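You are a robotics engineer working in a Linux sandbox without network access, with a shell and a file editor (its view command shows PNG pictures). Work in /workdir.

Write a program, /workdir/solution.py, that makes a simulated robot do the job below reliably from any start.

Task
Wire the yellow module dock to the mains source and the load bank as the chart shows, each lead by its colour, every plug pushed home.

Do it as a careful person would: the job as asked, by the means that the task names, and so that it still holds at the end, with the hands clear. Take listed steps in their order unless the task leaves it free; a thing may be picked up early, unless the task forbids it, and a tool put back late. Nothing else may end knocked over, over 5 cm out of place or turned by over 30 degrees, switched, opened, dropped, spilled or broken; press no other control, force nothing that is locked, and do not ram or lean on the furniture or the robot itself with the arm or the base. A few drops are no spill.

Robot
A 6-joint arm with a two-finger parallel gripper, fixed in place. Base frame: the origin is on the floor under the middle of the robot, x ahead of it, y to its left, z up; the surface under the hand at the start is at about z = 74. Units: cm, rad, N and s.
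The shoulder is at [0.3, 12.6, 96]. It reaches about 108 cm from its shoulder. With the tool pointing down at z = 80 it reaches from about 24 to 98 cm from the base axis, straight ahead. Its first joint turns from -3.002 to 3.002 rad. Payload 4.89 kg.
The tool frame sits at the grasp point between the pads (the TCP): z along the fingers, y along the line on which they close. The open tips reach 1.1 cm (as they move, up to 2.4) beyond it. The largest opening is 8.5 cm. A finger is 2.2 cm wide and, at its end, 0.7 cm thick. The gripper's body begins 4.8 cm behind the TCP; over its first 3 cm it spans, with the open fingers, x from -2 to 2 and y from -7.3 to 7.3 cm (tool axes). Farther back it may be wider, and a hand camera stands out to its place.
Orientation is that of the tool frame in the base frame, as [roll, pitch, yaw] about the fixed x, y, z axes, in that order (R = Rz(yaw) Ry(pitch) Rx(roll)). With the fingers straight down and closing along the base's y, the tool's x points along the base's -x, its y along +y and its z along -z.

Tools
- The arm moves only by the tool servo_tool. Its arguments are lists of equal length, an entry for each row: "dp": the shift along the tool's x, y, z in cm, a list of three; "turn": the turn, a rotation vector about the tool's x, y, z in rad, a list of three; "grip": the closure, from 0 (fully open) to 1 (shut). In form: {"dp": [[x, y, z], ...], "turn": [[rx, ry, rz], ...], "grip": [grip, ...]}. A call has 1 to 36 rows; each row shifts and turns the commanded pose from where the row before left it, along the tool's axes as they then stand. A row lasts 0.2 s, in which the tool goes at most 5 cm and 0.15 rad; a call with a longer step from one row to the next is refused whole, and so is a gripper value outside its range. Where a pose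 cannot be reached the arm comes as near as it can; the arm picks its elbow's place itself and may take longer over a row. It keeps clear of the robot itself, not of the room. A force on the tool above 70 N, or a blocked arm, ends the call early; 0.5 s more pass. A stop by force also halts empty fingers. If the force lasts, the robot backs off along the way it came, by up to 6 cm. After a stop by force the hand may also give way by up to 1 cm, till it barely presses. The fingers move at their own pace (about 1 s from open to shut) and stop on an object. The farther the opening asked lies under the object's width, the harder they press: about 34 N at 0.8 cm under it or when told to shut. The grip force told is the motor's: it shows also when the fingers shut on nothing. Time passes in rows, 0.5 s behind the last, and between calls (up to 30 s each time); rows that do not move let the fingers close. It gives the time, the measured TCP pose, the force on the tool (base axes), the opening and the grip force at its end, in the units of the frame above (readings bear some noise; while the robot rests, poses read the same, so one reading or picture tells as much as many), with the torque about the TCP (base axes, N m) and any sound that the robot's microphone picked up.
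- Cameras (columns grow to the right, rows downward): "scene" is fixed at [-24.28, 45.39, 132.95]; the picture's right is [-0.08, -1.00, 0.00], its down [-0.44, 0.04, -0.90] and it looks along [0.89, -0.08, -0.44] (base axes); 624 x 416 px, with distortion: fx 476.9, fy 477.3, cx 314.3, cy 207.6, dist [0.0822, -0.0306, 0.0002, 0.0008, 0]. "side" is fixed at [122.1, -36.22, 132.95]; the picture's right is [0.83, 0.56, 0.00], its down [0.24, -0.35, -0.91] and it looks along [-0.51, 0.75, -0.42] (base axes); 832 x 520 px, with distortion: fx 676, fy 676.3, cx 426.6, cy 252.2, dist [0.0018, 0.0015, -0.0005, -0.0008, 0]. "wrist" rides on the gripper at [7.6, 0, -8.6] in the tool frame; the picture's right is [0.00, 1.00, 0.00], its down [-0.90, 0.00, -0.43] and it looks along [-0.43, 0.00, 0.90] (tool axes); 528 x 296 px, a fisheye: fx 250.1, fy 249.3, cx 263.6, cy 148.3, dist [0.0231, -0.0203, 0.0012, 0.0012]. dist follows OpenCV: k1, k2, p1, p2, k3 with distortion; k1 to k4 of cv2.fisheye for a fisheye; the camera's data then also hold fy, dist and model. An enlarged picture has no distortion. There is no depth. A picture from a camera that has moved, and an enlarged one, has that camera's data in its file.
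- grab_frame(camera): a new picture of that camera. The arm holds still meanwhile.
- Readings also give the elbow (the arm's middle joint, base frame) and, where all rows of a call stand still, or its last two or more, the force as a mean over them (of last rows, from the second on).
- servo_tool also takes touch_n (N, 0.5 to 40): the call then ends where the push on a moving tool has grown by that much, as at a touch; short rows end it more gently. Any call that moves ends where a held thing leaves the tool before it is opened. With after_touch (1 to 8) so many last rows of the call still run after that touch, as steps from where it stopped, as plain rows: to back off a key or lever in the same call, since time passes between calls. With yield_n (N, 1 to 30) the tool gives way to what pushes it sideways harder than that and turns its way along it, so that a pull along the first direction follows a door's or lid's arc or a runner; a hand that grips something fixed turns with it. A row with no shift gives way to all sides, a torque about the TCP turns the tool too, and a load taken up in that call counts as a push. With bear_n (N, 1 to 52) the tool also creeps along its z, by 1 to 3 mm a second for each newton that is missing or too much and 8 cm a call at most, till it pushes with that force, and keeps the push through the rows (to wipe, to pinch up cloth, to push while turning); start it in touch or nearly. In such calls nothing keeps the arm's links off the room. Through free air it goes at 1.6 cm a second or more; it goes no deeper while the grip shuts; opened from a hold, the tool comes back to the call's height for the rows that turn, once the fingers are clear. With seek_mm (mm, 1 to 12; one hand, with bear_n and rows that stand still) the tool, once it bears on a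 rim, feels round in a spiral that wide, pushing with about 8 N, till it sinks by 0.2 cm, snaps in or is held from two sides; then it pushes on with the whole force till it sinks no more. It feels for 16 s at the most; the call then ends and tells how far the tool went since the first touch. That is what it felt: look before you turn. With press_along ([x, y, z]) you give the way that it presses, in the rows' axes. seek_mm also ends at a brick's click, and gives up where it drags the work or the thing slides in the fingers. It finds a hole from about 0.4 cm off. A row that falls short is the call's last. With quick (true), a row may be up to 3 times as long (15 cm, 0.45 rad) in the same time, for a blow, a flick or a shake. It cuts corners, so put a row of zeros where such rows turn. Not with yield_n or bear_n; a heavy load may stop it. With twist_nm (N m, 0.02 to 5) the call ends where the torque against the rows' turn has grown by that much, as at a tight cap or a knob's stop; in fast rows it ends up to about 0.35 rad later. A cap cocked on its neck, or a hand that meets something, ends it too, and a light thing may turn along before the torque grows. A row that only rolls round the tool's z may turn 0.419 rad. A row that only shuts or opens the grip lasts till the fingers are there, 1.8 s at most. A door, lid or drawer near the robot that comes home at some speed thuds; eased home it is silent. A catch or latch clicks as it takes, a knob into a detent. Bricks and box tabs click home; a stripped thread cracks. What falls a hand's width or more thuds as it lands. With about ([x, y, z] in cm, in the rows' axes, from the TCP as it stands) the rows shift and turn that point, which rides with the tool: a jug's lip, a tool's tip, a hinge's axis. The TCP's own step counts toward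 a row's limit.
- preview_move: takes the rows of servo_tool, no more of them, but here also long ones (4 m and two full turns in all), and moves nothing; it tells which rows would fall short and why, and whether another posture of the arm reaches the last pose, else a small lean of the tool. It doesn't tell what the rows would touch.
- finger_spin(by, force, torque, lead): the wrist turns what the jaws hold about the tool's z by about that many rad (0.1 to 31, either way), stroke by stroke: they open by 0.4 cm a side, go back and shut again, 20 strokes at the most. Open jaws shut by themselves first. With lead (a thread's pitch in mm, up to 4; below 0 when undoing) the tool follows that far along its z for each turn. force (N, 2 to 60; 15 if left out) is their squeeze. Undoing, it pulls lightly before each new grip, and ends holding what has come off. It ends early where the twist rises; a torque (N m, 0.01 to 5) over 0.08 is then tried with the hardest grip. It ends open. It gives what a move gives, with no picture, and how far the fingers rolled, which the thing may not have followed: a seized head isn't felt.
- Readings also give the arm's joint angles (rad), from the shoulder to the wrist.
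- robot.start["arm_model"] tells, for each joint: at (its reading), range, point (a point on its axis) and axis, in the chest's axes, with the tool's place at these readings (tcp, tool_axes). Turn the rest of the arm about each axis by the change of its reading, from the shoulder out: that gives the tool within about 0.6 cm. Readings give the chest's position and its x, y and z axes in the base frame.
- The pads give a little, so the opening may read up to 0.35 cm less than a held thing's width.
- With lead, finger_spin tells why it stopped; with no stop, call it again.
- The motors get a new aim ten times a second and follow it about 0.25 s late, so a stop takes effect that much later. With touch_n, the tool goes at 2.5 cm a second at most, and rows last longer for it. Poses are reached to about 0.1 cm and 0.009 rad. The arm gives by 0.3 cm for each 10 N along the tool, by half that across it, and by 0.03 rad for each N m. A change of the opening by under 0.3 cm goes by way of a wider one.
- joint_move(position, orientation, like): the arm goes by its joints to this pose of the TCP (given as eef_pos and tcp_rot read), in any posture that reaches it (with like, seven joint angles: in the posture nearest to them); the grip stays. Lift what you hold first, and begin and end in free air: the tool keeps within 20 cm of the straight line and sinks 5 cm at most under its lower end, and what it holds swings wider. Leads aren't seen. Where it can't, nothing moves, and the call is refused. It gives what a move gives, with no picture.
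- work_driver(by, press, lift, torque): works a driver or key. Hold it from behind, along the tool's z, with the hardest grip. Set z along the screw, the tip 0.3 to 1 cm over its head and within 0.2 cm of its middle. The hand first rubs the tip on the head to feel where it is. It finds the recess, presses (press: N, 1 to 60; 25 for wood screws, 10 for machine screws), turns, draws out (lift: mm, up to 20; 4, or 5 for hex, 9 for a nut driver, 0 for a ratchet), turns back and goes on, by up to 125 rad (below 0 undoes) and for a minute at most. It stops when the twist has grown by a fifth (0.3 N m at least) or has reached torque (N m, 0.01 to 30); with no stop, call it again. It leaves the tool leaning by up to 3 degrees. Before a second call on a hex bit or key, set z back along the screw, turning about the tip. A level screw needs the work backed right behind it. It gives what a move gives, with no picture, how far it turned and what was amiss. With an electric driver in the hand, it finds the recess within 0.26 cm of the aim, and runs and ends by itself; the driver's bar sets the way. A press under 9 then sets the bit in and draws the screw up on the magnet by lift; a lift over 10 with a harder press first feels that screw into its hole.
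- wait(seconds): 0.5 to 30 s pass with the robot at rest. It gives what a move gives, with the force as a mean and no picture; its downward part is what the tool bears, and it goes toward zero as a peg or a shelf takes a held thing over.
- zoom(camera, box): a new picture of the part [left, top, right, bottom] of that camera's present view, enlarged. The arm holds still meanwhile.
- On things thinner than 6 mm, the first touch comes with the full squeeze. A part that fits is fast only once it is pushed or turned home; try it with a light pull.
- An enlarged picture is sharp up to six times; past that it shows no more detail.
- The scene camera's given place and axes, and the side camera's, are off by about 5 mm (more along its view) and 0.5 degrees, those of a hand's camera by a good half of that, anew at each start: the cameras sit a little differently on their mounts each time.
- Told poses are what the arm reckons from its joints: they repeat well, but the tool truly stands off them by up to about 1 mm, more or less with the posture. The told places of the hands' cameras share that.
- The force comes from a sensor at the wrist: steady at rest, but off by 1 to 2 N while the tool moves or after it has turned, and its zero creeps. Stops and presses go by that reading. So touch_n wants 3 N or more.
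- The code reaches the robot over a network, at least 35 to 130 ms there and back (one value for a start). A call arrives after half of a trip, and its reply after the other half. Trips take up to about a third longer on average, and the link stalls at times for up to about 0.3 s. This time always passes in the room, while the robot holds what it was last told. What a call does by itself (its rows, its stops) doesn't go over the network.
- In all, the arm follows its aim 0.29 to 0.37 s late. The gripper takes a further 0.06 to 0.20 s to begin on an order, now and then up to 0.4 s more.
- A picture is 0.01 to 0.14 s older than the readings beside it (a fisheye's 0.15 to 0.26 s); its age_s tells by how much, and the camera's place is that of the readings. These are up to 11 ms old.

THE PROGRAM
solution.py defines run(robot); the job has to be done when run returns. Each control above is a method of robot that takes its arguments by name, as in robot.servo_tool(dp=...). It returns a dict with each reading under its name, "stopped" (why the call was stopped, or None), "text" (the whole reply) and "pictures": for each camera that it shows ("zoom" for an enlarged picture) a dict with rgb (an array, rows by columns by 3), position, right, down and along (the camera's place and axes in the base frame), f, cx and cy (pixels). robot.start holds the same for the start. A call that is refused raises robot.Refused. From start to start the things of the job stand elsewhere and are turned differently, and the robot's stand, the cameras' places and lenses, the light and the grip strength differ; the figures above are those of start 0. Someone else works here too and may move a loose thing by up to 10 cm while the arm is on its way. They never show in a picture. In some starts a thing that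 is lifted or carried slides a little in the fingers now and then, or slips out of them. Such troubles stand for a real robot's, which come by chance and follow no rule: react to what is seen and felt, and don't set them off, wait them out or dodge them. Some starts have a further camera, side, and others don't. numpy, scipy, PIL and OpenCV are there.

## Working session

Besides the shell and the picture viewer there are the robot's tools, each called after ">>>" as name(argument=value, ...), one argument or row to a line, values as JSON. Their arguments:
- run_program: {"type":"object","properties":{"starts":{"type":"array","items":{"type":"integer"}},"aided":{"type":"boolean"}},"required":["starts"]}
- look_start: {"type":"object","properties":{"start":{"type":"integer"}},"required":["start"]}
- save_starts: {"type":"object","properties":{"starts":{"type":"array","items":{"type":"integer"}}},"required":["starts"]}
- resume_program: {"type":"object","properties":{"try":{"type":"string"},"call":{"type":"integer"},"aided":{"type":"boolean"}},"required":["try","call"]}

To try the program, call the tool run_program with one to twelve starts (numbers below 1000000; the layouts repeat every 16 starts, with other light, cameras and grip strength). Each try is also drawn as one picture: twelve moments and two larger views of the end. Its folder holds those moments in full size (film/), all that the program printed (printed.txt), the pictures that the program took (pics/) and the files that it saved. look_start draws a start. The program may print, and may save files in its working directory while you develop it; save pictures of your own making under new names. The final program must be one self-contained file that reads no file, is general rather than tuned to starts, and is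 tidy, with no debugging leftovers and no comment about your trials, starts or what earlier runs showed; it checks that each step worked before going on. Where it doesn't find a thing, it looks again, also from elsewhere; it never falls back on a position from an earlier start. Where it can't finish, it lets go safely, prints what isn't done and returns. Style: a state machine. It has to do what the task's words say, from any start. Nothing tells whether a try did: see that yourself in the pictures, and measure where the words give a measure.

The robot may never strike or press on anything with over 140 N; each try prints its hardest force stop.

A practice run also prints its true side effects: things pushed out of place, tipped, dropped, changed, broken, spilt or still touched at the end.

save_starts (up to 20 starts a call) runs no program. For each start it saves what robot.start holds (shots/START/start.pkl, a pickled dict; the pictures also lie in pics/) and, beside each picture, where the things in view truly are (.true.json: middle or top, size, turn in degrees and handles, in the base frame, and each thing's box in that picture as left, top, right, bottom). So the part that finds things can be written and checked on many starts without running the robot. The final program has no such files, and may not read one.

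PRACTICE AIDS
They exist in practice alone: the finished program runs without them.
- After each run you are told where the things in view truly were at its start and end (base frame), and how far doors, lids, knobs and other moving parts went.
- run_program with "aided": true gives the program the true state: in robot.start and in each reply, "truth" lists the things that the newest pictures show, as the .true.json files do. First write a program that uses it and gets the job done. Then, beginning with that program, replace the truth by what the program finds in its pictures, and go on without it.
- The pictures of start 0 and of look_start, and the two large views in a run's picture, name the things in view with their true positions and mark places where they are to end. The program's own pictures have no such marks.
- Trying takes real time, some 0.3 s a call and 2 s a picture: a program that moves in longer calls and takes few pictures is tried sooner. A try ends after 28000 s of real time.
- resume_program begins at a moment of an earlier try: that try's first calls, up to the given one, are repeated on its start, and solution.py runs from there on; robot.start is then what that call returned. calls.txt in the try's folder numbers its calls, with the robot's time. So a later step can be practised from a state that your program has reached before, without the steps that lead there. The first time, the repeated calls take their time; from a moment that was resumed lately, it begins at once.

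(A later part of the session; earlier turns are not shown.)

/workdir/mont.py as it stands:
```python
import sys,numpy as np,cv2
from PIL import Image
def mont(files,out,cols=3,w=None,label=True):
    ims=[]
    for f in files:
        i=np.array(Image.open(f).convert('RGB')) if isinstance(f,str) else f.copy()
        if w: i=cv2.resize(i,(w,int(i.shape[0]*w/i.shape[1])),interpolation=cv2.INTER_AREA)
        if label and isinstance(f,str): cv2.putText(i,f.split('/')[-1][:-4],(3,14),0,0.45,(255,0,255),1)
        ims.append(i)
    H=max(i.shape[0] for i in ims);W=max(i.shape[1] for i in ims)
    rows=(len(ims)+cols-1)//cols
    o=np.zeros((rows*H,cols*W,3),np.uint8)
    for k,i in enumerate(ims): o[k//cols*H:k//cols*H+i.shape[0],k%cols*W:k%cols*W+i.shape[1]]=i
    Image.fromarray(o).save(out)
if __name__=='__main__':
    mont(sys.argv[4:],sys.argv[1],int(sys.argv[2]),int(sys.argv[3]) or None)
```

```bash
cd /workdir && cat src/e_plan.py
```

```text
# ---------------------------------------------------------------- room for the hand

# What stands on the bench, as boxes (low corner, high corner) in station coordinates.
DOCK_BAR = np.array([[-15.5, 0.0, 10.2], [16.7, 4.5, 16.1]])
FURNITURE = np.array([DOCK_BAR,
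                      [[-14.6, 0.8, -1], [-12.4, 3.5, 11]], [[13.5, 0.8, -1], [15.8, 3.5, 11]],        # its legs
                      [[-16.0, -0.1, -1], [-11.2, 4.5, 0.5]], [[12.2, -0.1, -1], [17.2, 4.5, 0.5]],    # their feet
                      [[-18.8, 4.5, -1], [19.8, 40, 17]], [[-19.5, 2.5, 6], [-10, 14, 20.5]],          # module, harness
                      [[-48.8, 0.0, -1], [-23.1, 30, 12.7]], [[-23.2, 3.2, -1], [-21.3, 6.2, 1.0]],    # source, bracket
                      [[24.9, 0.0, -1], [50.3, 30, 12.7]], [[23.0, 2.5, -1], [25.0, 6.2, 1.0]]])       # load, bracket
TIPS = 2.38             # the nearly shut finger tips lie this far beyond the TCP
SHIFTING_COST = 2.0     # what it costs to take a plug twice
# How a cable hangs from a dock socket: towards its box, into the panel and above the bench.
ARC = np.array([[0, -2, 12.4], [0, -7, 12.4], [3, -10, 11.5], [7, -12, 9], [11, -14, 6], [15, -16, 3]])

# A way to take hold: the TCP's position, the tool's angles, the opening, how awkward it is, what is
# taken ("firm": the body, fit for pushing it in; "plug" or "cable": good only for shifting the plug
# to a better place), and by how much the closing fingers will turn it.
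Grasp = namedtuple("Grasp", "position angles opening cost kind turn")


def hand_section(height, opening):
    """Half the hand's depth (x) and width (y) at a height above the finger tips."""
    half, knuckle = opening / 2, 6.1 + opening / 4
    depth = np.interp(height, [3.7, 3.8, 6.0, 6.1, 10.9, 11.0, 14.9, 15.0], [1.1, 1.45, 1.45, 2.0, 2.0, 3.75, 3.75, 4.6])
    width = np.interp(height, [0, 0.7, 3.0, 4.6, 8.5, 10.5, 11.5, 15], [half + 0.7, half + 1.2, half + 1.5, half + 3.1, knuckle, knuckle, 4.4, 4.6])
    return depth, width


def hand_points(opening):
    """Points on the hand's outside, in the tool frame."""
    points = []
    for height in [0, 0.7, 1.8, 3, 3.8, 4.6, 6.1, 7.3, 8.5, 9.5, 10.5, 11, 12, 13.5, 15, 17, 19, 22]:
        depth, width = hand_section(height, opening)
        around = direction(np.arange(12) * np.pi / 6)[:, :2] if height >= 11 else combinations([-1, 1], [-1, -0.6, 0.6, 1])
        points += [(x * depth, y * width, height) for x, y in around]
    points += list(combinations([-5.8], [-1.6, 1.6], [11, 12.5, 14, 16]))
    points += list(combinations([6.5, 8.5, 10.4], [-1.7, 1.7], [10.7, 12.6, 14.5]))
    return np.array(points) * [1, 1, -1] + [0, 0, TIPS]


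def depth_in_hand(x, y, height, opening):
    """How deep points lie in the space that the hand sweeps as it comes along its fingers."""
    depth, width = hand_section(np.minimum(height, 10.5), opening)
    return np.max([np.min([depth - np.abs(x), width - np.abs(y), height], 0),
                   np.minimum(4.6 - np.hypot(x, y), height - 11),
                   np.min([10.4 - x, x, 1.7 - np.abs(y), height - 10.7], 0)], 0)


def lowest(positions, axes, opening):
    """The height of the hand's lowest point; all but the fingers count as lower than they are."""
    points = hand_points(opening)
    return positions[:, 2] + (axes[:, 2] @ points.T - 1.2 * (points[:, 2] < -2)).min(1)


def box_distance(points, box):
    beyond = np.maximum(box[0] - points, points - box[1])
    return np.linalg.norm(beyond.clip(0), axis=-1) + beyond.max(-1).clip(None, 0)


def ridge_map(view, lead, around, blank):
    """Along the middles of a lead's parts, their radius in cm; what lies along the blank line is left out."""
    scale = view.f[0] / ((around - view.position) @ view.axes[:, 2])
    mask = (colour_map(view, lead) > 0.4).astype(np.uint8)
    if blank is not None:
        cv2.polylines(mask, [view.project(blank).round().astype(np.int32)], False, 0, int(2 * scale * (BODY_RADIUS + 0.15)))
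    radius = cv2.distanceTransform(mask, cv2.DIST_L2, 5) / scale
    disc = cv2.getStructuringElement(cv2.MORPH_ELLIPSE, (2 * int(0.55 * scale) + 1,) * 2)
    return (radius * (radius > cv2.dilate(radius, disc) - 0.24)).astype(np.float32)


def cable_cloud(views, station, around, reach, top, blanks):
    """For each lead, the balls (x, y, z, radius) round a place that look like it in all pictures.

    blanks names the leads to look for, each with a line to leave out or None.
    """
    steps = np.arange(-reach, reach + 0.01, 0.25)
    local = station.local(around) * [1, 1, 0] + combinations(steps, steps, np.arange(0.23, top, 0.35))
    points = station.place(local[(box_distance(local, DOCK_BAR) > 2.5) & (local[:, 1] < 2.5)])
    points = points[np.all([view.shows(points) for view in views], 0)]
    pixels, cloud = [view.project(points) for view in views], dict.fromkeys(blanks, np.zeros((0, 4)))
    for lead, blank in blanks.items() if len(points) else ():
        radius = np.min([sample_pixels(ridge_map(view, lead, around, blank), uv) for view, uv in zip(views, pixels)], 0)
        cloud[lead] = np.column_stack([points, radius])[radius > 0.05]
    return cloud


def cloud_round_plug(views, station, colour, plug):
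    blanks = {**dict.fromkeys(HUES), "yellow": spine(plug, BODY / 2), colour: spine(plug)}
    return cable_cloud(views, station, plug.middle, 12.0, 13.0, blanks)


def plug_balls(plug):
    """Balls (x, y, z, radius) that stand for the part of a plug that would stop a finger coming down."""
    along = np.arange(-BODY / 2 - 1.2, BODY / 2 + PIN, 0.4)
    return np.column_stack([plug.middle + along[:, None] * plug.axis, np.where(np.abs(along) < BODY / 2 - 0.2, 0.62, 0.28)])


def in_tool_frames(points, positions, axes):
    """x, y and the height above the finger tips of points, for each pose of the hand."""
    x, y, z = ((points - positions[:, None]) @ axes).transpose(2, 0, 1)
    return x, y, TIPS - z


def arc_balls(station, socket):
    """Balls round the place where the plug and the cable of a dock socket will hang."""
    right = station.local(station.socket(socket))[0]
    line = np.vstack([np.linspace(a, b, 6) for a, b in zip(ARC, ARC[1:])]) * [np.sign(right), 1, 1] + [right, 0, 0]
    return np.column_stack([station.place(line), np.full(len(line), 1.2)])


def touches(grasp, balls, margin=0.0):
    x, y, height = in_tool_frames(balls[:, :3], grasp.position[None], tool_axes(grasp.angles)[None])
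    return bool(np.any(depth_in_hand(x, y, height, grasp.opening) + balls[:, 3] + margin > 0))


class Room:
    """Tells how well the hand fits between the furniture, the plugs and the cables.

    failed holds the grasps that did not work, so that others are tried.
    """

    def __init__(self, station, fitted, cloud=None, plugs=(), failed=()):
        self.station, self.cloud, self.plugs, self.failed = station, cloud or {}, plugs, failed
        balls = np.vstack([np.zeros((0, 4)), *self.cloud.values()])
        self.balls = balls[::len(balls) // 3000 + 1]
        sockets = [station.local(station.socket(socket)) for socket in fitted]
        self.boxes = list(FURNITURE) + [p + np.array([[-0.7, -5.6, -0.7], [0.7, 0, 0.7]]) for p in sockets]

    def clearance(self, positions, axes, opening):
        """The least gap to the furniture and the fitted plugs on the way in along the tool's z."""
        points = self.station.local(positions[:, None] + hand_points(opening) @ axes.transpose(0, 2, 1)).astype(np.float32)
        way, gap = (axes[:, :, 2] @ self.station.axes)[:, None].astype(np.float32), np.full(len(points), 3.0)
        for back in (0.0, 2.0, 4.5):
            moved = points - way * back
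            for box in self.boxes:
                near = np.all((moved > box[0] - 3) & (moved < box[1] + 3), -1)
                np.minimum.at(gap, np.nonzero(near)[0], box_distance(moved[near], box))
        return gap

    def meets_plug(self, positions, axes, opening, target):
        """Whether the fingers would land on a loose plug other than the target, or take it too."""
        thick = self.balls[(self.balls[:, 3] > 0.55) & (np.linalg.norm(np.cross(self.balls[:, :3] - target.middle, target.axis), axis=1) > 1.2)]
        balls = np.vstack([thick * [1, 1, 1, 0.6]] + [plug_balls(plug) for plug in self.plugs if plug is not target])
        x, y, height = in_tool_frames(balls[:, :3], positions, axes)
        return np.any(np.min([1.1 - np.abs(x), opening / 2 + 0.7 - np.abs(y), height], 0) + balls[:, 3] > 0, 1)

    def clutter(self, positions, axes, opening, balls=None):
        """How much cable the hand would pinch, tread on, brush or get under."""
        balls = self.balls if balls is None else balls
        x, y, height = in_tool_frames(balls[:, :3], positions, axes)
        inside = ramp(depth_in_hand(x, y, height, opening) + balls[:, 3], -0.25, 0.1)
        weight = np.where(height < 2.0, np.where(np.abs(y) < opening / 2, 1.0, 0.5), np.where(height < 6.0, 0.08, 0.2))
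        return np.sqrt(np.sum(inside * weight, 1)) / 3

    def repeats(self, positions, axes):
        """How often a grasp like this one has failed."""
        tips, count = positions + axes[:, :, 2] * TIPS, np.zeros(len(positions))
        for grasp in self.failed:
            tried = tool_axes(grasp.angles)
            apart = np.linalg.norm(tips - grasp.position - tried[:, 2] * TIPS, axis=1) + 2 * np.linalg.norm(axes - tried, axis=(1, 2))
            count += 1 / (1 + (apart / 1.5) ** 2)
        return count


def plug_frame(axis):
    side = unit(np.cross(UP, axis))
    return np.stack([axis, side, np.cross(axis, side)], -1)


def grasps_across(part, room, kind, facing, turn, opening, radius, rolls, leans, shifts, awkward, balls=None):
    """Grasps across a plug or a piece of cable of that radius, as deep as the bench allows.

    With a turn the fingers come down askew and wider apart, and turn the part as they close.
    awkward gives the cost from roll, lean, shift along the part and the pads' reach past its axis.
    """
    roll, lean, shift = combinations(rolls, leans, shifts).T
    opening += 2.2 * abs(np.tan(turn)) + 2 * radius * (1 / np.cos(turn) - 1)
    heading = np.full(len(roll), turn + (facing < 0) * np.pi)
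    axes = plug_frame(part.axis) @ Rotation.from_euler("ZXY", np.column_stack([heading, roll, -lean])).as_matrix() @ FINGERS_DOWN
    positions = part.middle + shift[:, None] * part.axis - axes[:, :, 2] * (TIPS - 0.5)
    sink = (room.station.bench + 0.1 - lowest(positions, axes, opening)).clip(0) / np.maximum(-axes[:, 2, 2], 0.1)
    positions = positions - axes[:, :, 2] * sink[:, None]
    cost = awkward(roll, lean, shift, 0.5 - sink + 0.6 * np.abs(np.tan(lean))) + room.repeats(positions, axes)
    keep = np.isfinite(cost) & ~room.meets_plug(positions, axes, opening, part)
    positions, axes, cost = positions[keep], axes[keep], cost[keep]
    gap = room.clearance(positions, axes, opening)
    positions, axes, cost = positions[gap > 0.3], axes[gap > 0.3], (cost + 0.8 * ramp(gap, 1.2, 0.3))[gap > 0.3]
    cost = cost + room.clutter(positions, axes, opening, balls)
    return [Grasp(positions[i], tool_angles(axes[i]), opening, float(cost[i]), kind, turn) for i in np.argsort(cost)[:12]]


def shallow(overlap, good, least):
    """The cost of pads that barely reach past the axis of what they take."""
    return np.where(overlap < least, np.inf, 2.5 * ramp(overlap, good, least))


def firm_grasps(plug, room, turns):
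    """Grasps across the plug's body from which it can be pushed into a socket."""
    for turn, opening in combinations(turns, [3.2, 2.3]):
        def awkward(roll, lean, shift, overlap):
            return (4 * (lean - 0.2) ** 2 + 2 * roll ** 2 + 0.4 * (shift + 0.5) ** 2 + 0.3 * (3.2 - opening)
                    + 1.2 * abs(turn) + shallow(overlap, 0.45, 0.18))

        yield from grasps_across(plug, room, "firm", 1, turn, opening, BODY_RADIUS, np.linspace(-0.3, 0.3, 11),
                                 [0.0, 0.1, 0.2, 0.3, 0.4], [-0.1, -0.5, -1.0, -1.4], awkward)


def shifting_grasps(plug, room):
    """Holds of any kind on the plug, its pin or its sleeve, good enough to draw it aside."""
    holds = [(2.2, BODY_RADIUS, [-1.6, -0.6, 0.5, 1.5]), (1.5, 0.35, [-3.8, 3.2])]
    for facing, turn in combinations([1, -1], [0.0, -0.45, 0.45, -0.75, 0.75, -0.95, 0.95]):
        for opening, radius, shifts in holds:
            def awkward(roll, lean, shift, overlap):
                return (SHIFTING_COST + lean ** 2 + 2 * roll ** 2 + 0.05 * shift ** 2 + 0.1 * (facing < 0)
                        + 0.8 * turn ** 2 + shallow(overlap, 0.35, 0.05))

            yield from grasps_across(plug, room, "plug", facing, turn, opening, radius, np.linspace(-0.3, 0.3, 7),
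                                     np.linspace(-0.45, 0.6, 8), shifts, awkward)


def cable_pieces(balls, bench, rear):
    """Short straight pieces of a cable that lie on the bench, the nearest to a plug's rear end first."""
    points = balls[(balls[:, 2] < bench + 0.4) & (balls[:, 3] > 0.12) & (balls[:, 3] < 0.42), :3]
    pieces = []
    for point in points[np.argsort(np.linalg.norm(points - rear, axis=1))]:
        near = points[np.linalg.norm(points - point, axis=1) < 1.2]
        if len(pieces) < 10 and len(near) > 7 and all(np.linalg.norm(piece.middle - point) > 1.5 for piece in pieces):
            _, spread, ways = np.linalg.svd(near - near.mean(0))
            if spread[1] < 0.35 * spread[0]:
                pieces.append(Plug(near.mean(0), ways[0], 1.0))
    return pieces


def cable_grasps(plug, room, colour):
    """Pinches on the plug's cable, by which the plug can be towed."""
    rear = plug.middle - plug.axis * (BODY / 2 + 2)
    for piece in cable_pieces(room.cloud.get(colour, np.zeros((0, 4))), room.station.bench, rear):
        offsets = room.balls[:, :3] - piece.middle
        others = room.balls[np.linalg.norm(np.cross(offsets, piece.axis), axis=1) > 0.6]
        astray = np.linalg.norm(piece.middle - rear) + 3 * np.linalg.norm(np.cross(piece.middle - rear, plug.axis))
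        for facing, turn in combinations([1, -1], [0.0, -0.7, 0.7]):
            def awkward(roll, lean, shift, overlap):
                return SHIFTING_COST + 0.8 + lean ** 2 + 0.1 * astray + 0.8 * turn ** 2

            yield from grasps_across(piece, room, "cable", facing, turn, 1.6, 0.3, [0.0], np.linspace(-0.45, 0.6, 8), [0.0], awkward, others)


def plan_grasp(plug, colour, room, kinematics):
    """The least awkward grasp in reach; each further family is tried only if it may be better."""
    best = None
    for least, family in [(0.0, firm_grasps(plug, room, [0.0])), (0.5, firm_grasps(plug, room, [-0.3, 0.3, -0.55, 0.55, -0.75, 0.75])),
                          (SHIFTING_COST, shifting_grasps(plug, room)), (SHIFTING_COST + 1, cable_grasps(plug, room, colour))]:
        if best is None or best.cost > least:
            options = sorted([*family, *filter(None, [best])], key=lambda grasp: grasp.cost)[:80]
            best = next((grasp for grasp in options if kinematics.reaches(grasp.position, grasp.angles)), best)
    return best


def plan_place(plug, room, pose, kinematics, least):
    """The tool's pose for laying a plug in a free place, near but at least that far from where it lay.

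    pose gives the tool's position and angles from the plug's middle and its turn.
    """
    station = room.station
    here = station.local(plug.middle)
    right, inward, turn = combinations(np.clip(here[0], -40, 36) + np.arange(-8.0, 8.1, 2), np.arange(-26.0, -8.9, 1), np.arange(-0.9, 0.91, 0.3)).T
    middles, heading = station.place(np.column_stack([right, inward, 0 * turn + BODY_RADIUS])), bearing(plug.axis) + turn
    axes = plug_frame(direction(heading)) @ tool_axes([0, 0, 0.2])
    positions = middles - axes[:, :, 2] * (TIPS - 0.5)
    way = np.hypot(right - here[0], inward - here[1])
    cost = (room.clutter(positions, axes, 4.5) + 2 * ramp(room.clearance(positions, axes, 3.2), 3.0, 0.5) + 0.12 * way
            + 0.5 * (least - way).clip(0) + 0.4 * np.abs(turn) + 0.3 * (wrap(heading - station.heading) / 1.5) ** 2)
    options = []
    for i in np.argsort(cost)[:60]:
        position, angles = pose(middles[i], turn[i])
        hand = position[None], tool_axes(angles)[None], 3.0
        if room.clearance(*hand)[0] > 0.5 and kinematics.reaches(position, angles):
            options.append((cost[i] + room.clutter(*hand)[0], position, angles))
    return min(options, key=lambda option: option[0])[1:] if options else pose(station.place([0.6 * here[0], -18, BODY_RADIUS]), 0.0)
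```

```bash
cd /workdir && cat src/d_plugs.py; cat cyc.py; cat summ.py; cat x1.py; cat dev.py; cat src/dbg.py
```

```text
# ---------------------------------------------------------------- plugs and cables in pictures

PIN, BODY, BODY_RADIUS, PIN_RADIUS = 2.0, 3.8, 0.75, 0.29
HUES = {"red": (-22, 12), "brown": (13, 35), "yellow": (38, 72), "green": (105, 156), "blue": (197, 235)}
MAT_HUE = 173.0

# The middle of the plug's body, the unit vector towards its pin and how well the pictures agree.
Plug = namedtuple("Plug", "middle axis fit")


def ramp(x, low, high):
    return np.clip((x - low) / (high - low), 0, 1)


def colour_map(view, colour):
    """How much each pixel looks like that lead (or like brass), from 0 to 1."""
    if "hsv" not in view.maps:
        view.maps["hsv"] = cv2.cvtColor(cv2.GaussianBlur(view.rgb.astype(np.float32) / 255, (0, 0), 0.7), cv2.COLOR_RGB2HSV)
    if colour not in view.maps:
        hue, saturation, value = view.maps["hsv"].transpose(2, 0, 1)
        hue = (hue + 60) % 360 - 60
        if colour == "brass":
            member = ramp(hue, 28, 38) * ramp(hue, 135, 85) * ramp(saturation, 0.08, 0.2) * ramp(value, 0.1, 0.2)
        else:
            low, high = HUES[colour]
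            mat = hue[(np.abs(hue - MAT_HUE) < 16) & (saturation > 0.25)]
            if colour == "green" and mat.size > 0.15 * hue.size:
                high += np.median(mat) - MAT_HUE
            member = (ramp(hue, low - 4, low + 4) * ramp(hue, high + 4, high - 4)
                      * ramp(saturation, 0.18, 0.32) * ramp(value * (2 if view.close_up else 1), 0.12, 0.24))
            if view.close_up:
                member = np.maximum(member, ramp(value, 0.9, 0.98) * ramp(np.abs(hue - MAT_HUE) + 400 * (0.15 - saturation).clip(0), 20, 40))
        view.maps[colour] = member.astype(np.float32)
    return view.maps[colour]


def plug_outline():
    """A plug's outline. Columns: along the axis from the body's middle, aside, the bulge of a rim
    seen at a slant, the outward normal (along, aside), whether it is brass, and a weight."""
    front, rows = BODY / 2, []
    for side in (-1, 1):
        rows += [(t, side * BODY_RADIUS, 0, 0, side, 0, 1) for t in np.linspace(0.2 - front, front - 0.2, 7)]
        rows += [(-front - t, side * r, 0, 0, side, 0, 1) for t, r in [(0.9, 0.40), (1.3, 0.36)]]
        rows += [(front, side * 0.5, 0.56, 0.95, side * 0.3, 0, 2), (-front - 0.15, side * 0.6, -0.2, -0.6, side * 0.8, 0, 1)]
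        rows += [(front + t, side * PIN_RADIUS, 0, 0, side, 1, 1) for t in (1.0, 1.3, 1.6)]
    rows.append((front + PIN, 0, 0.1, 1, 0, 1, 4))
    return np.array(rows, float)


OUTLINE = plug_outline()
BRASS = OUTLINE[:, 5] > 0
WHOLE = OUTLINE[:, 6]
REAR = WHOLE * (OUTLINE[:, 0] < 1.0) * np.where(OUTLINE[:, 0] < -BODY / 2, 3, 1)     # what shows of a fitted plug
GRIPPED = WHOLE * np.where(np.abs(OUTLINE[:, 0]) < BODY / 2, 0.3, 1)                # the pads hide its flanks


def outline_points(view, middles, axes):
    """Points of the outlines of supposed plugs as this camera sees them, and their normals."""
    along, aside, bulge, normal_along, normal_aside = OUTLINE.T[:5, :, None]
    middles, axes = middles[..., None, :], axes[..., None, :]
    sight = unit(middles - view.position)
    side = unit(np.cross(axes, sight))
    centres = middles + along * axes
    slant = np.sign(np.sum((centres - view.position) * axes, -1, keepdims=True))
    points = centres + aside * side + bulge * slant * np.cross(side, axes) * -1
    return points, normal_along * np.cross(sight, side) + normal_aside * side


def outline_colours(view, colour, points):
    """The colour that belongs inside the outline, sampled at points (..., outline, 3)."""
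    uv = view.project(points)
    values = np.empty(uv.shape[:-1], np.float32)
    values[..., BRASS] = sample_pixels(colour_map(view, "brass"), uv[..., BRASS, :])
    values[..., ~BRASS] = sample_pixels(colour_map(view, colour), uv[..., ~BRASS, :])
    return values


def plug_fit(views, colour, middles, axes, gap, weights=WHOLE):
    """For each supposed plug, how well its outline shows in the pictures, up to 1."""
    total, shown = 0.0, 0.0
    for view in views:
        points, normals = outline_points(view, middles, axes)
        contrast = outline_colours(view, colour, points - gap * normals) - outline_colours(view, colour, points + gap * normals)
        seen = view.shows(middles + axes * 3.0) & view.shows(middles - axes * 2.0)
        total, shown = total + contrast @ weights / weights.sum() * seen, shown + seen
    return total / np.maximum(shown + 0.2, 1) * (1 + 0.2 / len(views))


def climb(score, start, spread, rounds, count=120):
    """Cross-entropy search for the highest score near a start."""
    random, best, cover = np.random.default_rng(0), np.array(start, float), np.diag(np.square(spread))
    for _ in range(rounds):
        trials = np.vstack([best, random.multivariate_normal(best, cover, count, method="cholesky")])
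        elite = trials[np.argsort(-score(trials))[:count // 8]]
        cover = 0.3 * cover + 0.7 * (elite - best).T @ (elite - best) / len(elite)
        best = elite.mean(0)
    return best


def fit_edges(views, colour, place, start, prior, reaches=(0.3, 0.2), weights=WHOLE):
    """Adjust parameters, which place() turns into a middle and an axis, to the edges in the pictures."""
    x = np.r_[start, 0.0, 0.0]
    for reach in reaches:
        edges = []
        for view in views:
            points, normals = outline_points(view, *place(x[:-2]))
            profile = outline_colours(view, colour, points + np.linspace(-reach, reach, 17)[:, None, None] * normals)
            inside, outside = profile[:3].mean(0), profile[-2:].mean(0)
            share = np.clip((profile - outside) / np.maximum(inside - outside, 0.1), 0, 1).mean(0)
            edge = points + normals * (2 * share - 1)[:, None] * reach
            step = view.project(edge + normals * 0.1) - view.project(edge)
            trust = ramp(inside - outside, 0.4, 0.8) * view.shows(edge, 4) * np.sqrt(weights)
            edges.append((view, view.project(edge), step * 0.1 / np.sum(step * step, -1, keepdims=True), trust))

        def residuals(x):
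            fringe = np.where(BRASS, x[-1], x[-2])
            misses = [trust * (np.sum((pixel - view.project(outline_points(view, *place(x[:-2]))[0])) * across, -1) - fringe)
                      for view, pixel, across, trust in edges]
            return np.concatenate(misses + [prior(x[:-2]) * 0.04, x[-2:] * 0.8]) / 0.04

        x = least_squares(residuals, x, loss="soft_l1", max_nfev=8).x
    return x[:-2]


def refine_plug(views, colour, plug, bench):
    def place(poses):
        return poses[..., :3], direction(poses[..., 3], poses[..., 4])

    def score(poses):
        height = poses[:, 2] - bench - BODY_RADIUS
        sunk = np.clip(np.abs(np.sin(poses[:, 4])) * BODY / 2 - height - 0.05, 0, None)
        return plug_fit(views, colour, *place(poses), 0.22) - 0.3 * sunk - 0.03 * np.tanh(np.abs(height)) - 0.05 * np.abs(poses[:, 4])

    pose = np.r_[plug.middle, bearing(plug.axis), np.arcsin(plug.axis[2])]
    pose = climb(score, pose, [0.4, 0.4, 0.4, 0.15, 0.15], 5)
    slid = pose + np.outer(np.arange(-2.5, 2.51, 0.1), np.r_[place(pose)[1], 0, 0])
    slid = np.vstack([slid, slid * [1, 1, 1, 1, -1] + [0, 0, 0, np.pi, 0]])
    rough = climb(score, slid[score(slid).argmax()], [0.2, 0.2, 0.25, 0.08, 0.1], 4)
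    pose = fit_edges(views, colour, place, rough, lambda x: (x - rough) / [0.5, 0.5, 0.3, 0.2, 0.1])
    return Plug(*place(pose), float(plug_fit(views, colour, *place(pose), 0.22)))


def thick_spots(view, colour, bench):
    """Pixels at which the lead's colour is thicker than a cable."""
    depth = cv2.distanceTransform((colour_map(view, colour)[:view.free_rows] > 0.5).astype(np.uint8), cv2.DIST_L2, 5)
    depth, spots = cv2.GaussianBlur(depth, (0, 0), 1.5), []
    while len(spots) < 12 and depth.max() > 2:
        row, column = np.unravel_index(depth.argmax(), depth.shape)
        radius, pixel = float(depth[row, column]), np.array([column, row], float)
        scale = view.f[0] / ((view.meet(pixel, UP * bench, UP) - view.position) @ view.axes[:, 2])
        if radius < 0.36 * scale:
            break
        if radius < 1.6 * scale:
            spots.append(pixel)
        cv2.circle(depth, (int(column), int(row)), int(3 * radius), 0, -1)
    return spots


def find_plugs(views, colour, bench, allowed):
    """The plugs of that colour whose places are allowed, best first."""
    guesses = combinations([0.75, 1.5, 2.5, 4.0, 6.0, 8.0, 10.0], np.arange(24) * np.pi / 12, [-0.5, 0.0, 0.5], [-0.8, 0.0, 0.8])
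    axes, plugs = direction(guesses[:, 1], guesses[:, 2]), []
    for view in views:
        for pixel in thick_spots(view, colour, bench):
            ray = view.rays(pixel)
            if any(p.fit > 0.6 and np.linalg.norm(np.cross(p.middle - view.position, ray)) < 2.4 for p in plugs):
                continue
            middles = view.position + ray * (bench + guesses[:, :1] - view.position[2]) / ray[2] + axes * guesses[:, 3:]
            keep = allowed(middles)
            if keep.any():
                fit = plug_fit(views, colour, middles[keep], axes[keep], 0.3) - 0.01 * guesses[keep, 0] - 0.08 * np.abs(guesses[keep, 2])
                if fit.max() > 0.25:
                    plugs.append(refine_plug(views, colour, Plug(middles[keep][fit.argmax()], axes[keep][fit.argmax()], 0), bench))
    found = []
    for plug in sorted(plugs, key=lambda p: -p.fit):
        if plug.fit > 0.5 and allowed(plug.middle) and not any(covers(other, plug, views) for other in found):
            found.append(plug)
    return found


def spine(plug, back=-BODY / 2 - 1.2, front=BODY / 2 + PIN):
    return plug.middle + np.linspace(back, front, 15)[:, None] * plug.axis


def covers(plug, other, views):
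    """Whether the other is only this plug again, or its ghost along a line of sight."""
    sights = [unit(other.middle - view.position) for view in views if view.shows(other.middle)]
    return any(np.linalg.norm(np.cross(spine(plug, -2, 2) - other.middle, sight), axis=1).min() < 0.8 for sight in sights)


def plug_nearby(view, colour, plug):
    """A plug seen before, found again in one close picture at the same height."""
    heading, pitch = bearing(plug.axis), np.arcsin(plug.axis[2])

    def place(x):
        return plug.middle + x[..., :3] * [1, 1, 0], direction(heading + x[..., 2], pitch)

    x = climb(lambda x: plug_fit([view], colour, *place(x), 0.18) - 0.03 * np.sum(x * x, -1), np.zeros(3), [0.25, 0.25, 0.05], 5)
    x = fit_edges([view], colour, place, x, lambda x: x / [0.5, 0.5, 0.1], (0.2, 0.15))
    return Plug(*place(x), float(plug_fit([view], colour, *place(x), 0.18)))


def plug_in_hand(view, colour, arm, expected):
    """The plug between the fingers, in the tool frame; it may have slid and swivelled since the grasp."""
    view.close_up = True
    pitch = np.arcsin(expected.axis[2])
    pinched = expected.middle - expected.axis * expected.middle[0] / expected.axis[0]

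    def pose(x):
        """x: how far the plug's middle is ahead of the pads' middle, shifts along y and z, pitch and yaw."""
        axis = direction(np.pi + x[..., 4], x[..., 3])
        return pinched + x[..., :3] * [0, 1, 1] + x[..., :1] * axis, axis

    def place(x):
        middle, axis = pose(x)
        return arm.position + middle @ arm.axes.T, axis @ arm.axes.T

    def score(x, gap):
        unlikely = 0.02 * np.sum(((x - start) / spread) ** 2, -1) + 0.1 * ramp(np.abs(x[..., 3] - pitch), 0.06, 0.2)
        return plug_fit([view], colour, *place(x), gap, GRIPPED) - unlikely

    start, spread = np.array([(expected.middle - pinched) @ expected.axis, 0, 0, pitch, 0]), np.array([0.8, 0.3, 0.15, 0.5, 0.1])
    trials = start + combinations(np.arange(-1.2, 1.21, 0.1), [-0.16, 0, 0.16], [0], np.arange(-1.1, 0.61, 0.05), [-0.08, 0, 0.08])
    rough = climb(lambda x: score(x, 0.12), trials[score(trials, 0.16).argmax()], [0.1, 0.08, 0.1, 0.05, 0.03], 5)
    x = fit_edges([view], colour, place, rough, lambda x: (x - [rough[0], 0, 0, rough[3], 0]) / [0.3, 0.2, 0.05, 0.1, 0.03], (0.15, 0.1), GRIPPED)
    plug = Plug(*pose(x), float(plug_fit([view], colour, *place(x), 0.12, GRIPPED)))
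    log("held", start, "->", x, "fit %.2f" % plug.fit)  # dbg
    return plug


def plug_in_socket(views, colour, socket, inward):
    """How far a plug of that colour stands out from being home, and how well it shows there."""
    across = np.cross(inward, UP)

    def place(x):
        return socket - inward * (BODY / 2 + x[..., :1]) + across * x[..., 1:2], inward + 0 * x[..., :1]

    trials = combinations(np.arange(-0.4, PIN, 0.05), np.arange(-0.3, 0.31, 0.1))
    x = trials[np.argmax(plug_fit(views, colour, *place(trials), 0.15, REAR) - 0.02 * np.abs(trials).sum(1))]
    x = fit_edges(views, colour, place, x, lambda y: (y - x) / 0.3, (0.2, 0.15), REAR)
    return x[0], float(plug_fit(views, colour, *place(x), 0.18, REAR))
import sys,re,glob
from mont import mont
def cycle(run,k): return open(f'runs/{run}/log.txt').read().split('=====')[k]
def shots(run): return sorted(glob.glob(f'runs/{run}/pics/*zoom.png'),key=lambda p:int(p.split('/')[-1].split('_')[0]))
def cpics(run,k):
    f=shots(run); return [f[int(i)] for i in re.findall(r'^picture (\d+)',cycle(run,k),re.M) if int(i)<len(f)]
if __name__=='__main__':
    run=sys.argv[1]; frm=sys.argv[2]
    for k in sys.argv[3:]:
        t=cycle(run,int(k)); t=t[t.find(frm):] if frm in t else t
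        print('cycle',k); print('\n'.join(re.sub(r' +',' ',l).replace('stopped in row','STOP')[:175] for l in t.splitlines() if not l.startswith('picture')))
import sys,re,glob
# compact digest of runs: python3 summ.py 012 [full]
for d in sorted(glob.glob(f'runs/{sys.argv[1]}*'),key=lambda d:(d[5:8],int(d.split('start')[1]))):
    L=open(d+'/log.txt').read(); out=[]; segs=L.split('=====')
    print('#',d[5:],open(d+'/printed.txt').read().strip()[-300:],'| cycles',len(segs)-2)
    for k,sg in enumerate(segs[1:],1):
        states=re.findall(r'^-- (\w+)',sg,re.M); pk=re.findall(r'^poke .*depth (\S+)',sg,re.M); ps=re.findall(r'^pushed .*?(depth.*)',sg,re.M)
        normal=states==['INSPECT','GRASP','CARRY','ENTER','PUSH'] and len(pk)==1 and 'snap' in ps[0]
        ck=[c for c in re.findall(r'^check (.*)',sg,re.M) if abs(float(c.split()[-3]))>0.15 or float(c.split()[-1])<0.7]
        if re.search(r'passed its|blocked|fell short|unreach',sg): ck.append('HARD '+' '.join(set(re.findall(r'passed its|blocked|fell short|unreach',sg))))
        if re.search(r'^close.* t-?0\.[1-9]',sg,re.M) and 'turn' in sys.argv: normal=False
        if (normal and not ck or (states==['CHECK'] and not ck)) and 'full' not in sys.argv: continue
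        who=re.findall(r'^-- \w+ (.*)',sg,re.M)
        g=lambda p:' '.join(re.sub(r'\s+',' ',x) for x in re.findall(p,sg,re.M))
        print(f' {k}',who[0].replace("'",'') if who else '','>'.join(s[:3] for s in states),g(r'^close (.*)').replace('array','').replace(' fit',''),'|hov',g(r'^hover.* (fit.*)'),'|',g(r'^held .*-> (.*)'),'|',' '.join(pk),'|',' ; '.join(ps),ck or '')

def resume(robot, run, start):
    import pickle
    s0 = pickle.load(open(f'/workdir/shots/{start%16}/start.pkl', 'rb'))
    class R:
        Refused = robot.Refused
        def __getattr__(self, k): return getattr(robot, k)
    r = R(); r.start = dict(s0); r.start.update({k: v for k, v in robot.start.items() if k not in ('pictures', 'chest position')})
    job = Job(r)
    rows, m = pickle.load(open(f'/workdir/runs/{run}/station.pkl', 'rb'))
    job.station = Station(rows['dock']); job.station.rows = rows; job.arm.mount = m
    return job
import glob,json,pickle,os,sys,time
from PIL import Image
from mont import mont
def log(*a): pass
def save(*a): pass
for f in sorted(glob.glob('/workdir/src/[a-z]_*.py')): exec(open(f).read())
np.set_printoptions(precision=2,suppress=True,linewidth=200)
def loadview(p,mount=None,hide=True):
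    c=json.load(open(p[:-4]+'.json')); c['rgb']=np.array(Image.open(p).convert('RGB')); v=View(c)
    if mount is not None:
        v.correct(mount)
        if hide: v.free_rows=int(np.clip(v.centre[1]+FINGERS_FROM*v.f[1],1,v.size[1]))
    return v
def loadstation(d):
    rows,m=pickle.load(open(d+'/station.pkl','rb')); st=Station(rows['dock']); st.rows=rows; return st,m
def truth(i):
    d={}
    for c in ['scene','wrist','side']:
        for t in json.load(open(f'/workdir/shots/{i}/pics/000_{c}.true.json'))['things']: d[(t['name'],tuple(t['centre']))]=t
    return [t for t in d.values() if 'plug' in t['name']]
LOG = open("log.txt", "w")  # dbg
np.set_printoptions(precision=2, suppress=True, linewidth=220)  # dbg
def log(*a): print(*a, file=LOG, flush=True)  # dbg
def save(name, x): import pickle; pickle.dump(x, open(name + ".pkl", "wb"))  # dbg
```

```bash
cd /workdir && ls runs | tail -30; ls runs/015_start7 runs/015_start7/film; python3 cyc.py 015_start7 "xxx" 1 2 3 | cut -c1-200 | head -120
```

```text
010_start0
010_start1
010_start2
010_start3
011_start0
012_start0
012_start1
012_start2
012_start3
012_start4
012_start5
013_start4
014_start14
014_start2
014_start4
014_start6
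014_start8
014_start9
015_start10
015_start11
015_start12
015_start13
015_start15
015_start16
015_start17
015_start19
015_start21
015_start22
015_start24
015_start7
runs/015_start7:
calls.txt
film
film.png
log.txt
pics
printed.txt
solution.py
station.pkl

runs/015_start7/film:
00_0s.png
01_41s.png
02_73s.png
03_110s.png
04_163s.png
05_209s.png
06_295s.png
07_369s.png
08_509s.png
09_704s.png
10_783s.png
11_870s.png
cycle 1
 CHOOSE None None
move 29.0 [ 61.8 36.52 102.62] [ 0.79 0.35 -0.1 ] err [ 0. 0.07 -0.05] F [-0.41 0.5 0.34] w 8.5 
move 31.7 [ 43.47 32.87 101.77] [0.79 0. 0.42] err [ 0.05 -0.04 0.06] F [-0.93 0.49 0.56] w 8.5 
move 34.4 [ 46.96 51.23 102.62] [ 0.79 -0.35 -0.1 ] err [-0.2 0.06 -0.07] F [-1.94 0.39 0.2 ] w 8.5 
plug yellow [-4.8 -3.09 0.74] [ 0.94 -0.34 -0.01] fit 1.00 (2.66, 'plug') ['red'] 7.6
plug yellow [-6.28 -7.12 0.66] [ 0.94 -0.34 0.02] fit 1.00 (1.26, 'firm') ['red', 'green'] 7.4
plug red [ -0.35 -19.85 0.7 ] [1. 0.07 0. ] fit 1.00 (0.0, 'firm') [] 12.0
plug red [ -0.68 -15.56 0.71] [1. 0.08 0. ] fit 1.00 (0.0, 'firm') [] 10.7
plug green [-10.65 -25.15 0.74] [ 0.99 -0.15 0. ] fit 1.00 (0.0, 'firm') [] 13.5
plug green [-10.02 -20.87 0.72] [ 0.99 -0.15 0. ] fit 1.00 (0.0, 'firm') ['red'] 10.3
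-- INSPECT yellow ('source', 'U')
move 41.0 [56.02 51.24 98.61] [ 0.79 -0.35 -0.1 ] err [ 0.04 -0.03 -0.02] F [-1.28 0.51 -0.18] w 8.5 
move 43.7 [53.01 35.78 98.36] [0.79 0. 0.42] err [-0.04 0.03 0.09] F [-1.08 0.64 0.72] w 8.5 
move 46.4 [68.43 38.92 98.61] [ 0.79 0.35 -0.1 ] err [0.09 0.05 0.04] F [-0.28 0.15 0.94] w 8.5 
close [-6.19 -7.14 0.67] [ 0.94 -0.34 0.01] fit 1.00 firm [-1.13 0.06 0.01] o2.3 t0.00 c1.03 
-- GRASP yellow ('source', 'U')
move 55.9 [58.71 42.48 96.56] [-1.13 0.06 0.01] err [-0.12 -0.06 -0.04] F [ 0.79 -0.18 -0.53] w 2.27 
move 57.5 [59.41 42.67 84.58] [-1.13 0.06 0.01] err [ 0.01 -0.04 0.04] F [ 1. -0.08 -0.97] w 2.27 
move 60.2 [59.64 42.74 80.59] [-1.13 0.06 0.01] err [ 0.02 -0.06 -0.06] F [0.01 0.22 0.1 ] w 2.27 
hover [ 0.04 -0.05 -0. ] 0.00 fit 1.00
move 62.0 [59.74 42.72 78.39] [-1.13 0.06 0.01] err [-0. 0.02 0.06] F [ 0.2 0.2 -0.1] w 2.27 
move 64.0 [59.85 42.75 76.6 ] [-1.13 0.06 0.01] err [ 0.01 0.04 -0.01] F [ 0.09 -0.14 -0.05] w 2.27 
move 65.7 [59.86 42.79 76.59] [-1.13 0.05 0.01] err [0. 0. 0.] F [-0.05 -0.2 0.02] w 1.47 
-- CARRY yellow ('source', 'U')
move 72.7 [31.58 60.36 88.32] [ 0.79 0. -0.45] err [-0.08 -0.01 -0.2 ] F [-1.35 0.38 -0.3 ] w 1.47 
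held [ 0.14 0. 0. -0. 0. ] -> [-0.05 -0.06 0.01 -0.04 0. ] fit 0.96
-- ENTER yellow ('source', 'U')
move 74.6 [37.18 66.1 84.77] [ 0.79 0. -0.04] err [-0.01 0.02 0.12] F [-1.8 0.1 0.6] w 1.47 
move 76.6 [38.8 67.74 83.77] [ 0.79 0. -0.04] err [ 0.11 0.01 -0.1 ] F [0.17 0.26 0.12] w 1.47 
move 77.9 [38.94 67.88 83.77] [ 0.79 0. -0.04] err [-0.09 0. 0.01] F [0.04 0.12 0.05] w 1.47 
move 80.5 [40.14 69.09 83.77] [ 0.79 0. -0.04] err [-0.03 -0.08 0.05] F [-3. -2.7 0.2] w 1.47 
poke (0, 0) depth 1.12
-- PUSH yellow ('source', 'U')
move 83.0 [41.22 70.13 83.82] [ 0.79 0. -0.04] err [-0.44 -0.42 -0.1 ] F [-15.28 -17.92 2.41] w 1.47 snap STOP 10: the force on the tool changed b
move 84.7 [40.5 69.43 83.72] [ 0.79 -0. -0.05] err [ 0.04 -0.02 -0.03] F [0.35 0.37 0.07] w 2.97 snap 
move 86.1 [40.19 69.05 89.69] [ 0.79 -0. -0.05] err [-0.05 0.01 -0.03] F [0.09 0.18 0.31] w 2.97 snap 
pushed yellow ('source', 'U') depth 2.07 proud -0.00 fit 1.00 snap
cycle 2
 CHOOSE yellow ('source', 'U')
move 88.8 [ 46.96 51.23 102.62] [ 0.79 -0.35 -0.1 ] err [0.06 0.05 0.04] F [-0.27 -0.05 -0.29] w 2.97 snap 
move 91.5 [ 43.47 32.87 101.77] [0.79 0. 0.42] err [0.01 0.03 0.01] F [0.01 0.54 0.58] w 2.97 snap 
move 94.2 [ 61.8 36.52 102.62] [ 0.79 0.35 -0.1 ] err [ 0. -0.06 -0.07] F [0.8 0.12 0.87] w 2.97 snap 
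plug yellow [-6.46 -7.86 0.72] [0.65 0.76 0. ] fit 1.00 (0.0, 'firm') ['red', 'green'] 3.4
plug red [ -0.33 -19.84 0.7 ] [1. 0.07 0.01] fit 1.00 (0.0, 'firm') [] 12.0
plug red [ -0.66 -15.56 0.7 ] [1. 0.07 0.01] fit 1.00 (0.0, 'firm') [] 10.7
plug green [-10.64 -25.15 0.75] [ 0.99 -0.15 0.01] fit 1.00 (0.0, 'firm') [] 13.5
plug green [-10. -20.87 0.72] [ 0.99 -0.15 0. ] fit 1.00 (0.0, 'firm') ['red'] 10.3
-- INSPECT yellow ('dock', 'U')
move 98.7 [67.78 38.53 98.67] [ 0.79 0.35 -0.1 ] err [-0.02 0. 0.03] F [1.42 0.63 0.2 ] w 2.97 snap 
move 101.4 [52.36 35.39 98.43] [0.79 0. 0.42] err [-0.01 -0.03 -0.02] F [0.23 0.56 0.37] w 2.97 snap 
move 104.1 [55.37 50.84 98.67] [ 0.79 -0.35 -0.1 ] err [ 0.01 0.04 -0.03] F [-0.56 0.21 -0.15] w 2.97 snap 
close [-6.42 -7.87 0.77] [0.65 0.76 0.01] fit 1.00 firm [0.08 0. 0.21] o3.2 t0.00 c0.00 
-- GRASP yellow ('dock', 'U')
move 109.7 [54.34 41.97 96.22] [0.08 0. 0.21] err [-0.02 0. 0.01] F [ 0.76 -0.11 -0.12] w 3.15 snap 
move 111.5 [56.81 42.18 84.48] [0.08 0. 0.21] err [ 0.04 -0.05 0.03] F [ 0.91 0.22 -0.57] w 3.15 snap 
move 114.1 [57.64 42.25 80.57] [0.08 0. 0.21] err [-0.01 -0.01 0. ] F [0.22 0.29 0.7 ] w 3.15 snap 
hover [-0.03 -0.03 0. ] 0.00 fit 1.00
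move 116.0 [58.07 42.25 78.41] [0.08 0. 0.21] err [-0.02 0.03 -0.01] F [-0.3 -0.3 -0.3] w 3.15 snap 
move 118.0 [58.44 42.28 76.65] [0.08 0. 0.21] err [-0.06 -0.01 -0.02] F [ 0.47 0.28 -0.02] w 3.15 snap 
move 119.8 [58.38 42.27 76.63] [ 0.08 -0. 0.2 ] err [0. 0. 0.02] F [0.58 0.65 0.33] w 1.44 snap 
-- CARRY yellow ('dock', 'U')
move 124.5 [49.89 40.98 93.18] [ 0.79 0. -0.25] err [ 0.05 -0.02 0.06] F [ 0.06 0.24 -0.45] w 1.44 snap 
held [0.57 0. 0. 0.2 0. ] -> [ 0.36 -0.03 0.01 0.18 -0. ] fit 0.94
-- ENTER yellow ('dock', 'U')
move 126.3 [55.44 46.62 89.28] [0.79 0. 0.18] err [ 0.01 -0.02 0.01] F [-0.2 0. 0.4] w 1.44 snap 
move 128.4 [57.06 48.26 88.28] [0.79 0. 0.18] err [-0.03 0.05 -0.05] F [-0.22 0.26 -0.12] w 1.44 snap 
move 129.6 [57.2 48.4 88.28] [0.79 0. 0.18] err [ 0.04 -0.05 0.08] F [-0.13 0.14 -0.21] w 1.44 snap 
move 132.3 [58.4 49.61 88.28] [0.79 0. 0.18] err [-0.07 -0.09 0.1 ] F [-1.3 -2.6 3.3] w 1.44 snap 
poke (0, 0) depth 1.09
-- PUSH yellow ('dock', 'U')
move 134.7 [59.46 50.66 88.38] [0.79 0. 0.18] err [-0.57 -0.55 -0.09] F [-0.8 -1. 1.2] w 1.44 snap STOP 9: the force on the tool changed by
move 136.3 [58.61 49.83 88.29] [0.78 0. 0.18] err [ 0.03 0.09 -0.01] F [-0.08 0.2 -0.2 ] w 2.97 snap 
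move 137.8 [58.29 49.56 94.28] [0.78 0. 0.18] err [-0.03 -0.03 -0.04] F [-0.22 0.31 0.11] w 2.97 snap 
pushed yellow ('dock', 'U') depth 1.89 proud -0.01 fit 0.80 snap
cycle 3
 CHOOSE yellow ('dock', 'U')
move 140.1 [ 61.8 36.52 102.62] [ 0.79 0.35 -0.1 ] err [ 0.08 -0.02 0.03] F [ 0.56 -0.23 0.1 ] w 2.97 snap 
move 142.8 [ 43.47 32.87 101.77] [0.79 0. 0.42] err [-0.05 -0.05 -0.01] F [0. 0.24 0.24] w 2.97 snap 
move 145.5 [ 46.96 51.23 102.62] [ 0.79 -0.35 -0.1 ] err [0.04 0.03 0.06] F [-0.81 0.04 -0.44] w 2.97 snap 
plug red [ -0.32 -19.83 0.67] [1. 0.07 0.01] fit 1.00 (0.0, 'firm') [] 11.9
plug red [ -0.65 -15.55 0.68] [1. 0.07 0.01] fit 1.00 (0.0, 'firm') [] 10.7
plug green [-10.64 -25.14 0.73] [ 0.99 -0.15 0.01] fit 1.00 (0.0, 'firm') [] 13.5
plug green [-10. -20.86 0.7 ] [ 0.99 -0.15 0.01] fit 1.00 (0.0, 'firm') ['red'] 10.3
-- INSPECT green ('source', 'V')
move 149.4 [43.69 44.1 98.65] [ 0.79 -0.35 -0.1 ] err [ 0.02 -0.02 -0.03] F [-0.56 -0.04 -0.78] w 2.97 snap 
move 152.1 [40.69 28.65 98.41] [0.79 0. 0.42] err [-0.07 0.09 0.02] F [0.19 0.29 0.32] w 2.97 snap 
move 154.8 [56.11 31.79 98.65] [ 0.79 0.35 -0.1 ] err [-0.02 -0.05 0.06] F [0.74 0.15 0.29] w 2.97 snap 
close [-10.04 -20.88 0.78] [ 0.99 -0.15 0.01] fit 1.00 firm [-0.93 0. 0.21] o3.2 t0.00 c0.06 
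-- GRASP green ('source', 'V')
move 162.7 [44.8 39.47 96.21] [-0.93 0. 0.21] err [ 0.02 -0.1 -0.03] F [ 1.31 -0.4 -1.07] w 3.11 snap 
move 164.3 [46.31 37.45 84.48] [-0.93 0. 0.21] err [-0.1 0.06 0.09] F [ 1.6 -0.13 -1.24] w 3.15 snap 
move 167.0 [46.82 36.78 80.57] [-0.93 0. 0.21] err [ 0.01 -0.08 -0.01] F [ 0.1 -0.04 -0.3 ] w 3.11 snap 
hover [-0.01 -0.04 0. ] 0.00 fit 0.99
move 168.8 [47.05 36.39 78.42] [-0.93 0. 0.21] err [-0.03 0.07 -0.04] F [0.1 0.1 0.2] w 3.11 snap 
move 170.9 [47.28 36.09 76.66] [-0.93 0. 0.21] err [ 0.1 0.01 -0.03] F [ 0.08 -0.01 0.14] w 3.11 snap 
move 172.7 [47.38 36.1 76.63] [-0.94 -0. 0.21] err [0.01 0.04 0.07] F [1.08 0.66 1.55] w 1.47 snap 
-- CARRY green ('source', 'V')
move 179.3 [35.29 56.28 88.47] [ 0.79 0. -0.25] err [-0.01 -0.04 -0.04] F [-0.8 0.28 0.16] w 1.47 snap 
held [0.06 0. 0. 0.2 0. ] -> [-0.15 -0.04 0. 0.18 -0. ] fit 0.96
-- ENTER green ('source', 'V')
move 181.2 [40.87 61.98 84.78] [0.79 0. 0.18] err [-0.05 0.02 0. ] F [-0.6 0.4 0.7] w 1.47 snap 
move 183.3 [42.49 63.61 83.78] [0.79 0. 0.18] err [-0.01 -0.07 -0.03] F [-0.05 0.15 -0.29] w 1.47 snap 
move 184.5 [42.63 63.75 83.78] [0.79 0. 0.18] err [ 0. 0.07 -0.03] F [ 0.03 0.08 -0.53] w 1.47 snap 
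move 187.2 [43.82 64.96 83.78] [0.79 0. 0.18] err [-0.06 -0.07 0.04] F [-2.1 -1.8 0.3] w 1.47 snap 
poke (0, 0) depth 1.10
-- PUSH green ('source', 'V')
move 189.6 [44.88 66.03 83.82] [0.79 0. 0.18] err [-0.46 -0.49 -0.08] F [ 0. 0.5 -0.1] w 1.47 snap STOP 9: the force on the tool changed by
move 191.3 [44.14 65.26 83.74] [0.79 0. 0.17] err [ 0.02 0.02 -0.03] F [ 0.08 0.36 -0.09] w 2.97 snap 
move 192.7 [43.81 64.92 89.71] [0.79 0. 0.17] err [-0.08 -0.03 0.04] F [-0.3 0.07 0.16] w 2.97 snap 
pushed green ('source', 'V') depth 2.00 proud 0.04 fit 1.00 snap
```

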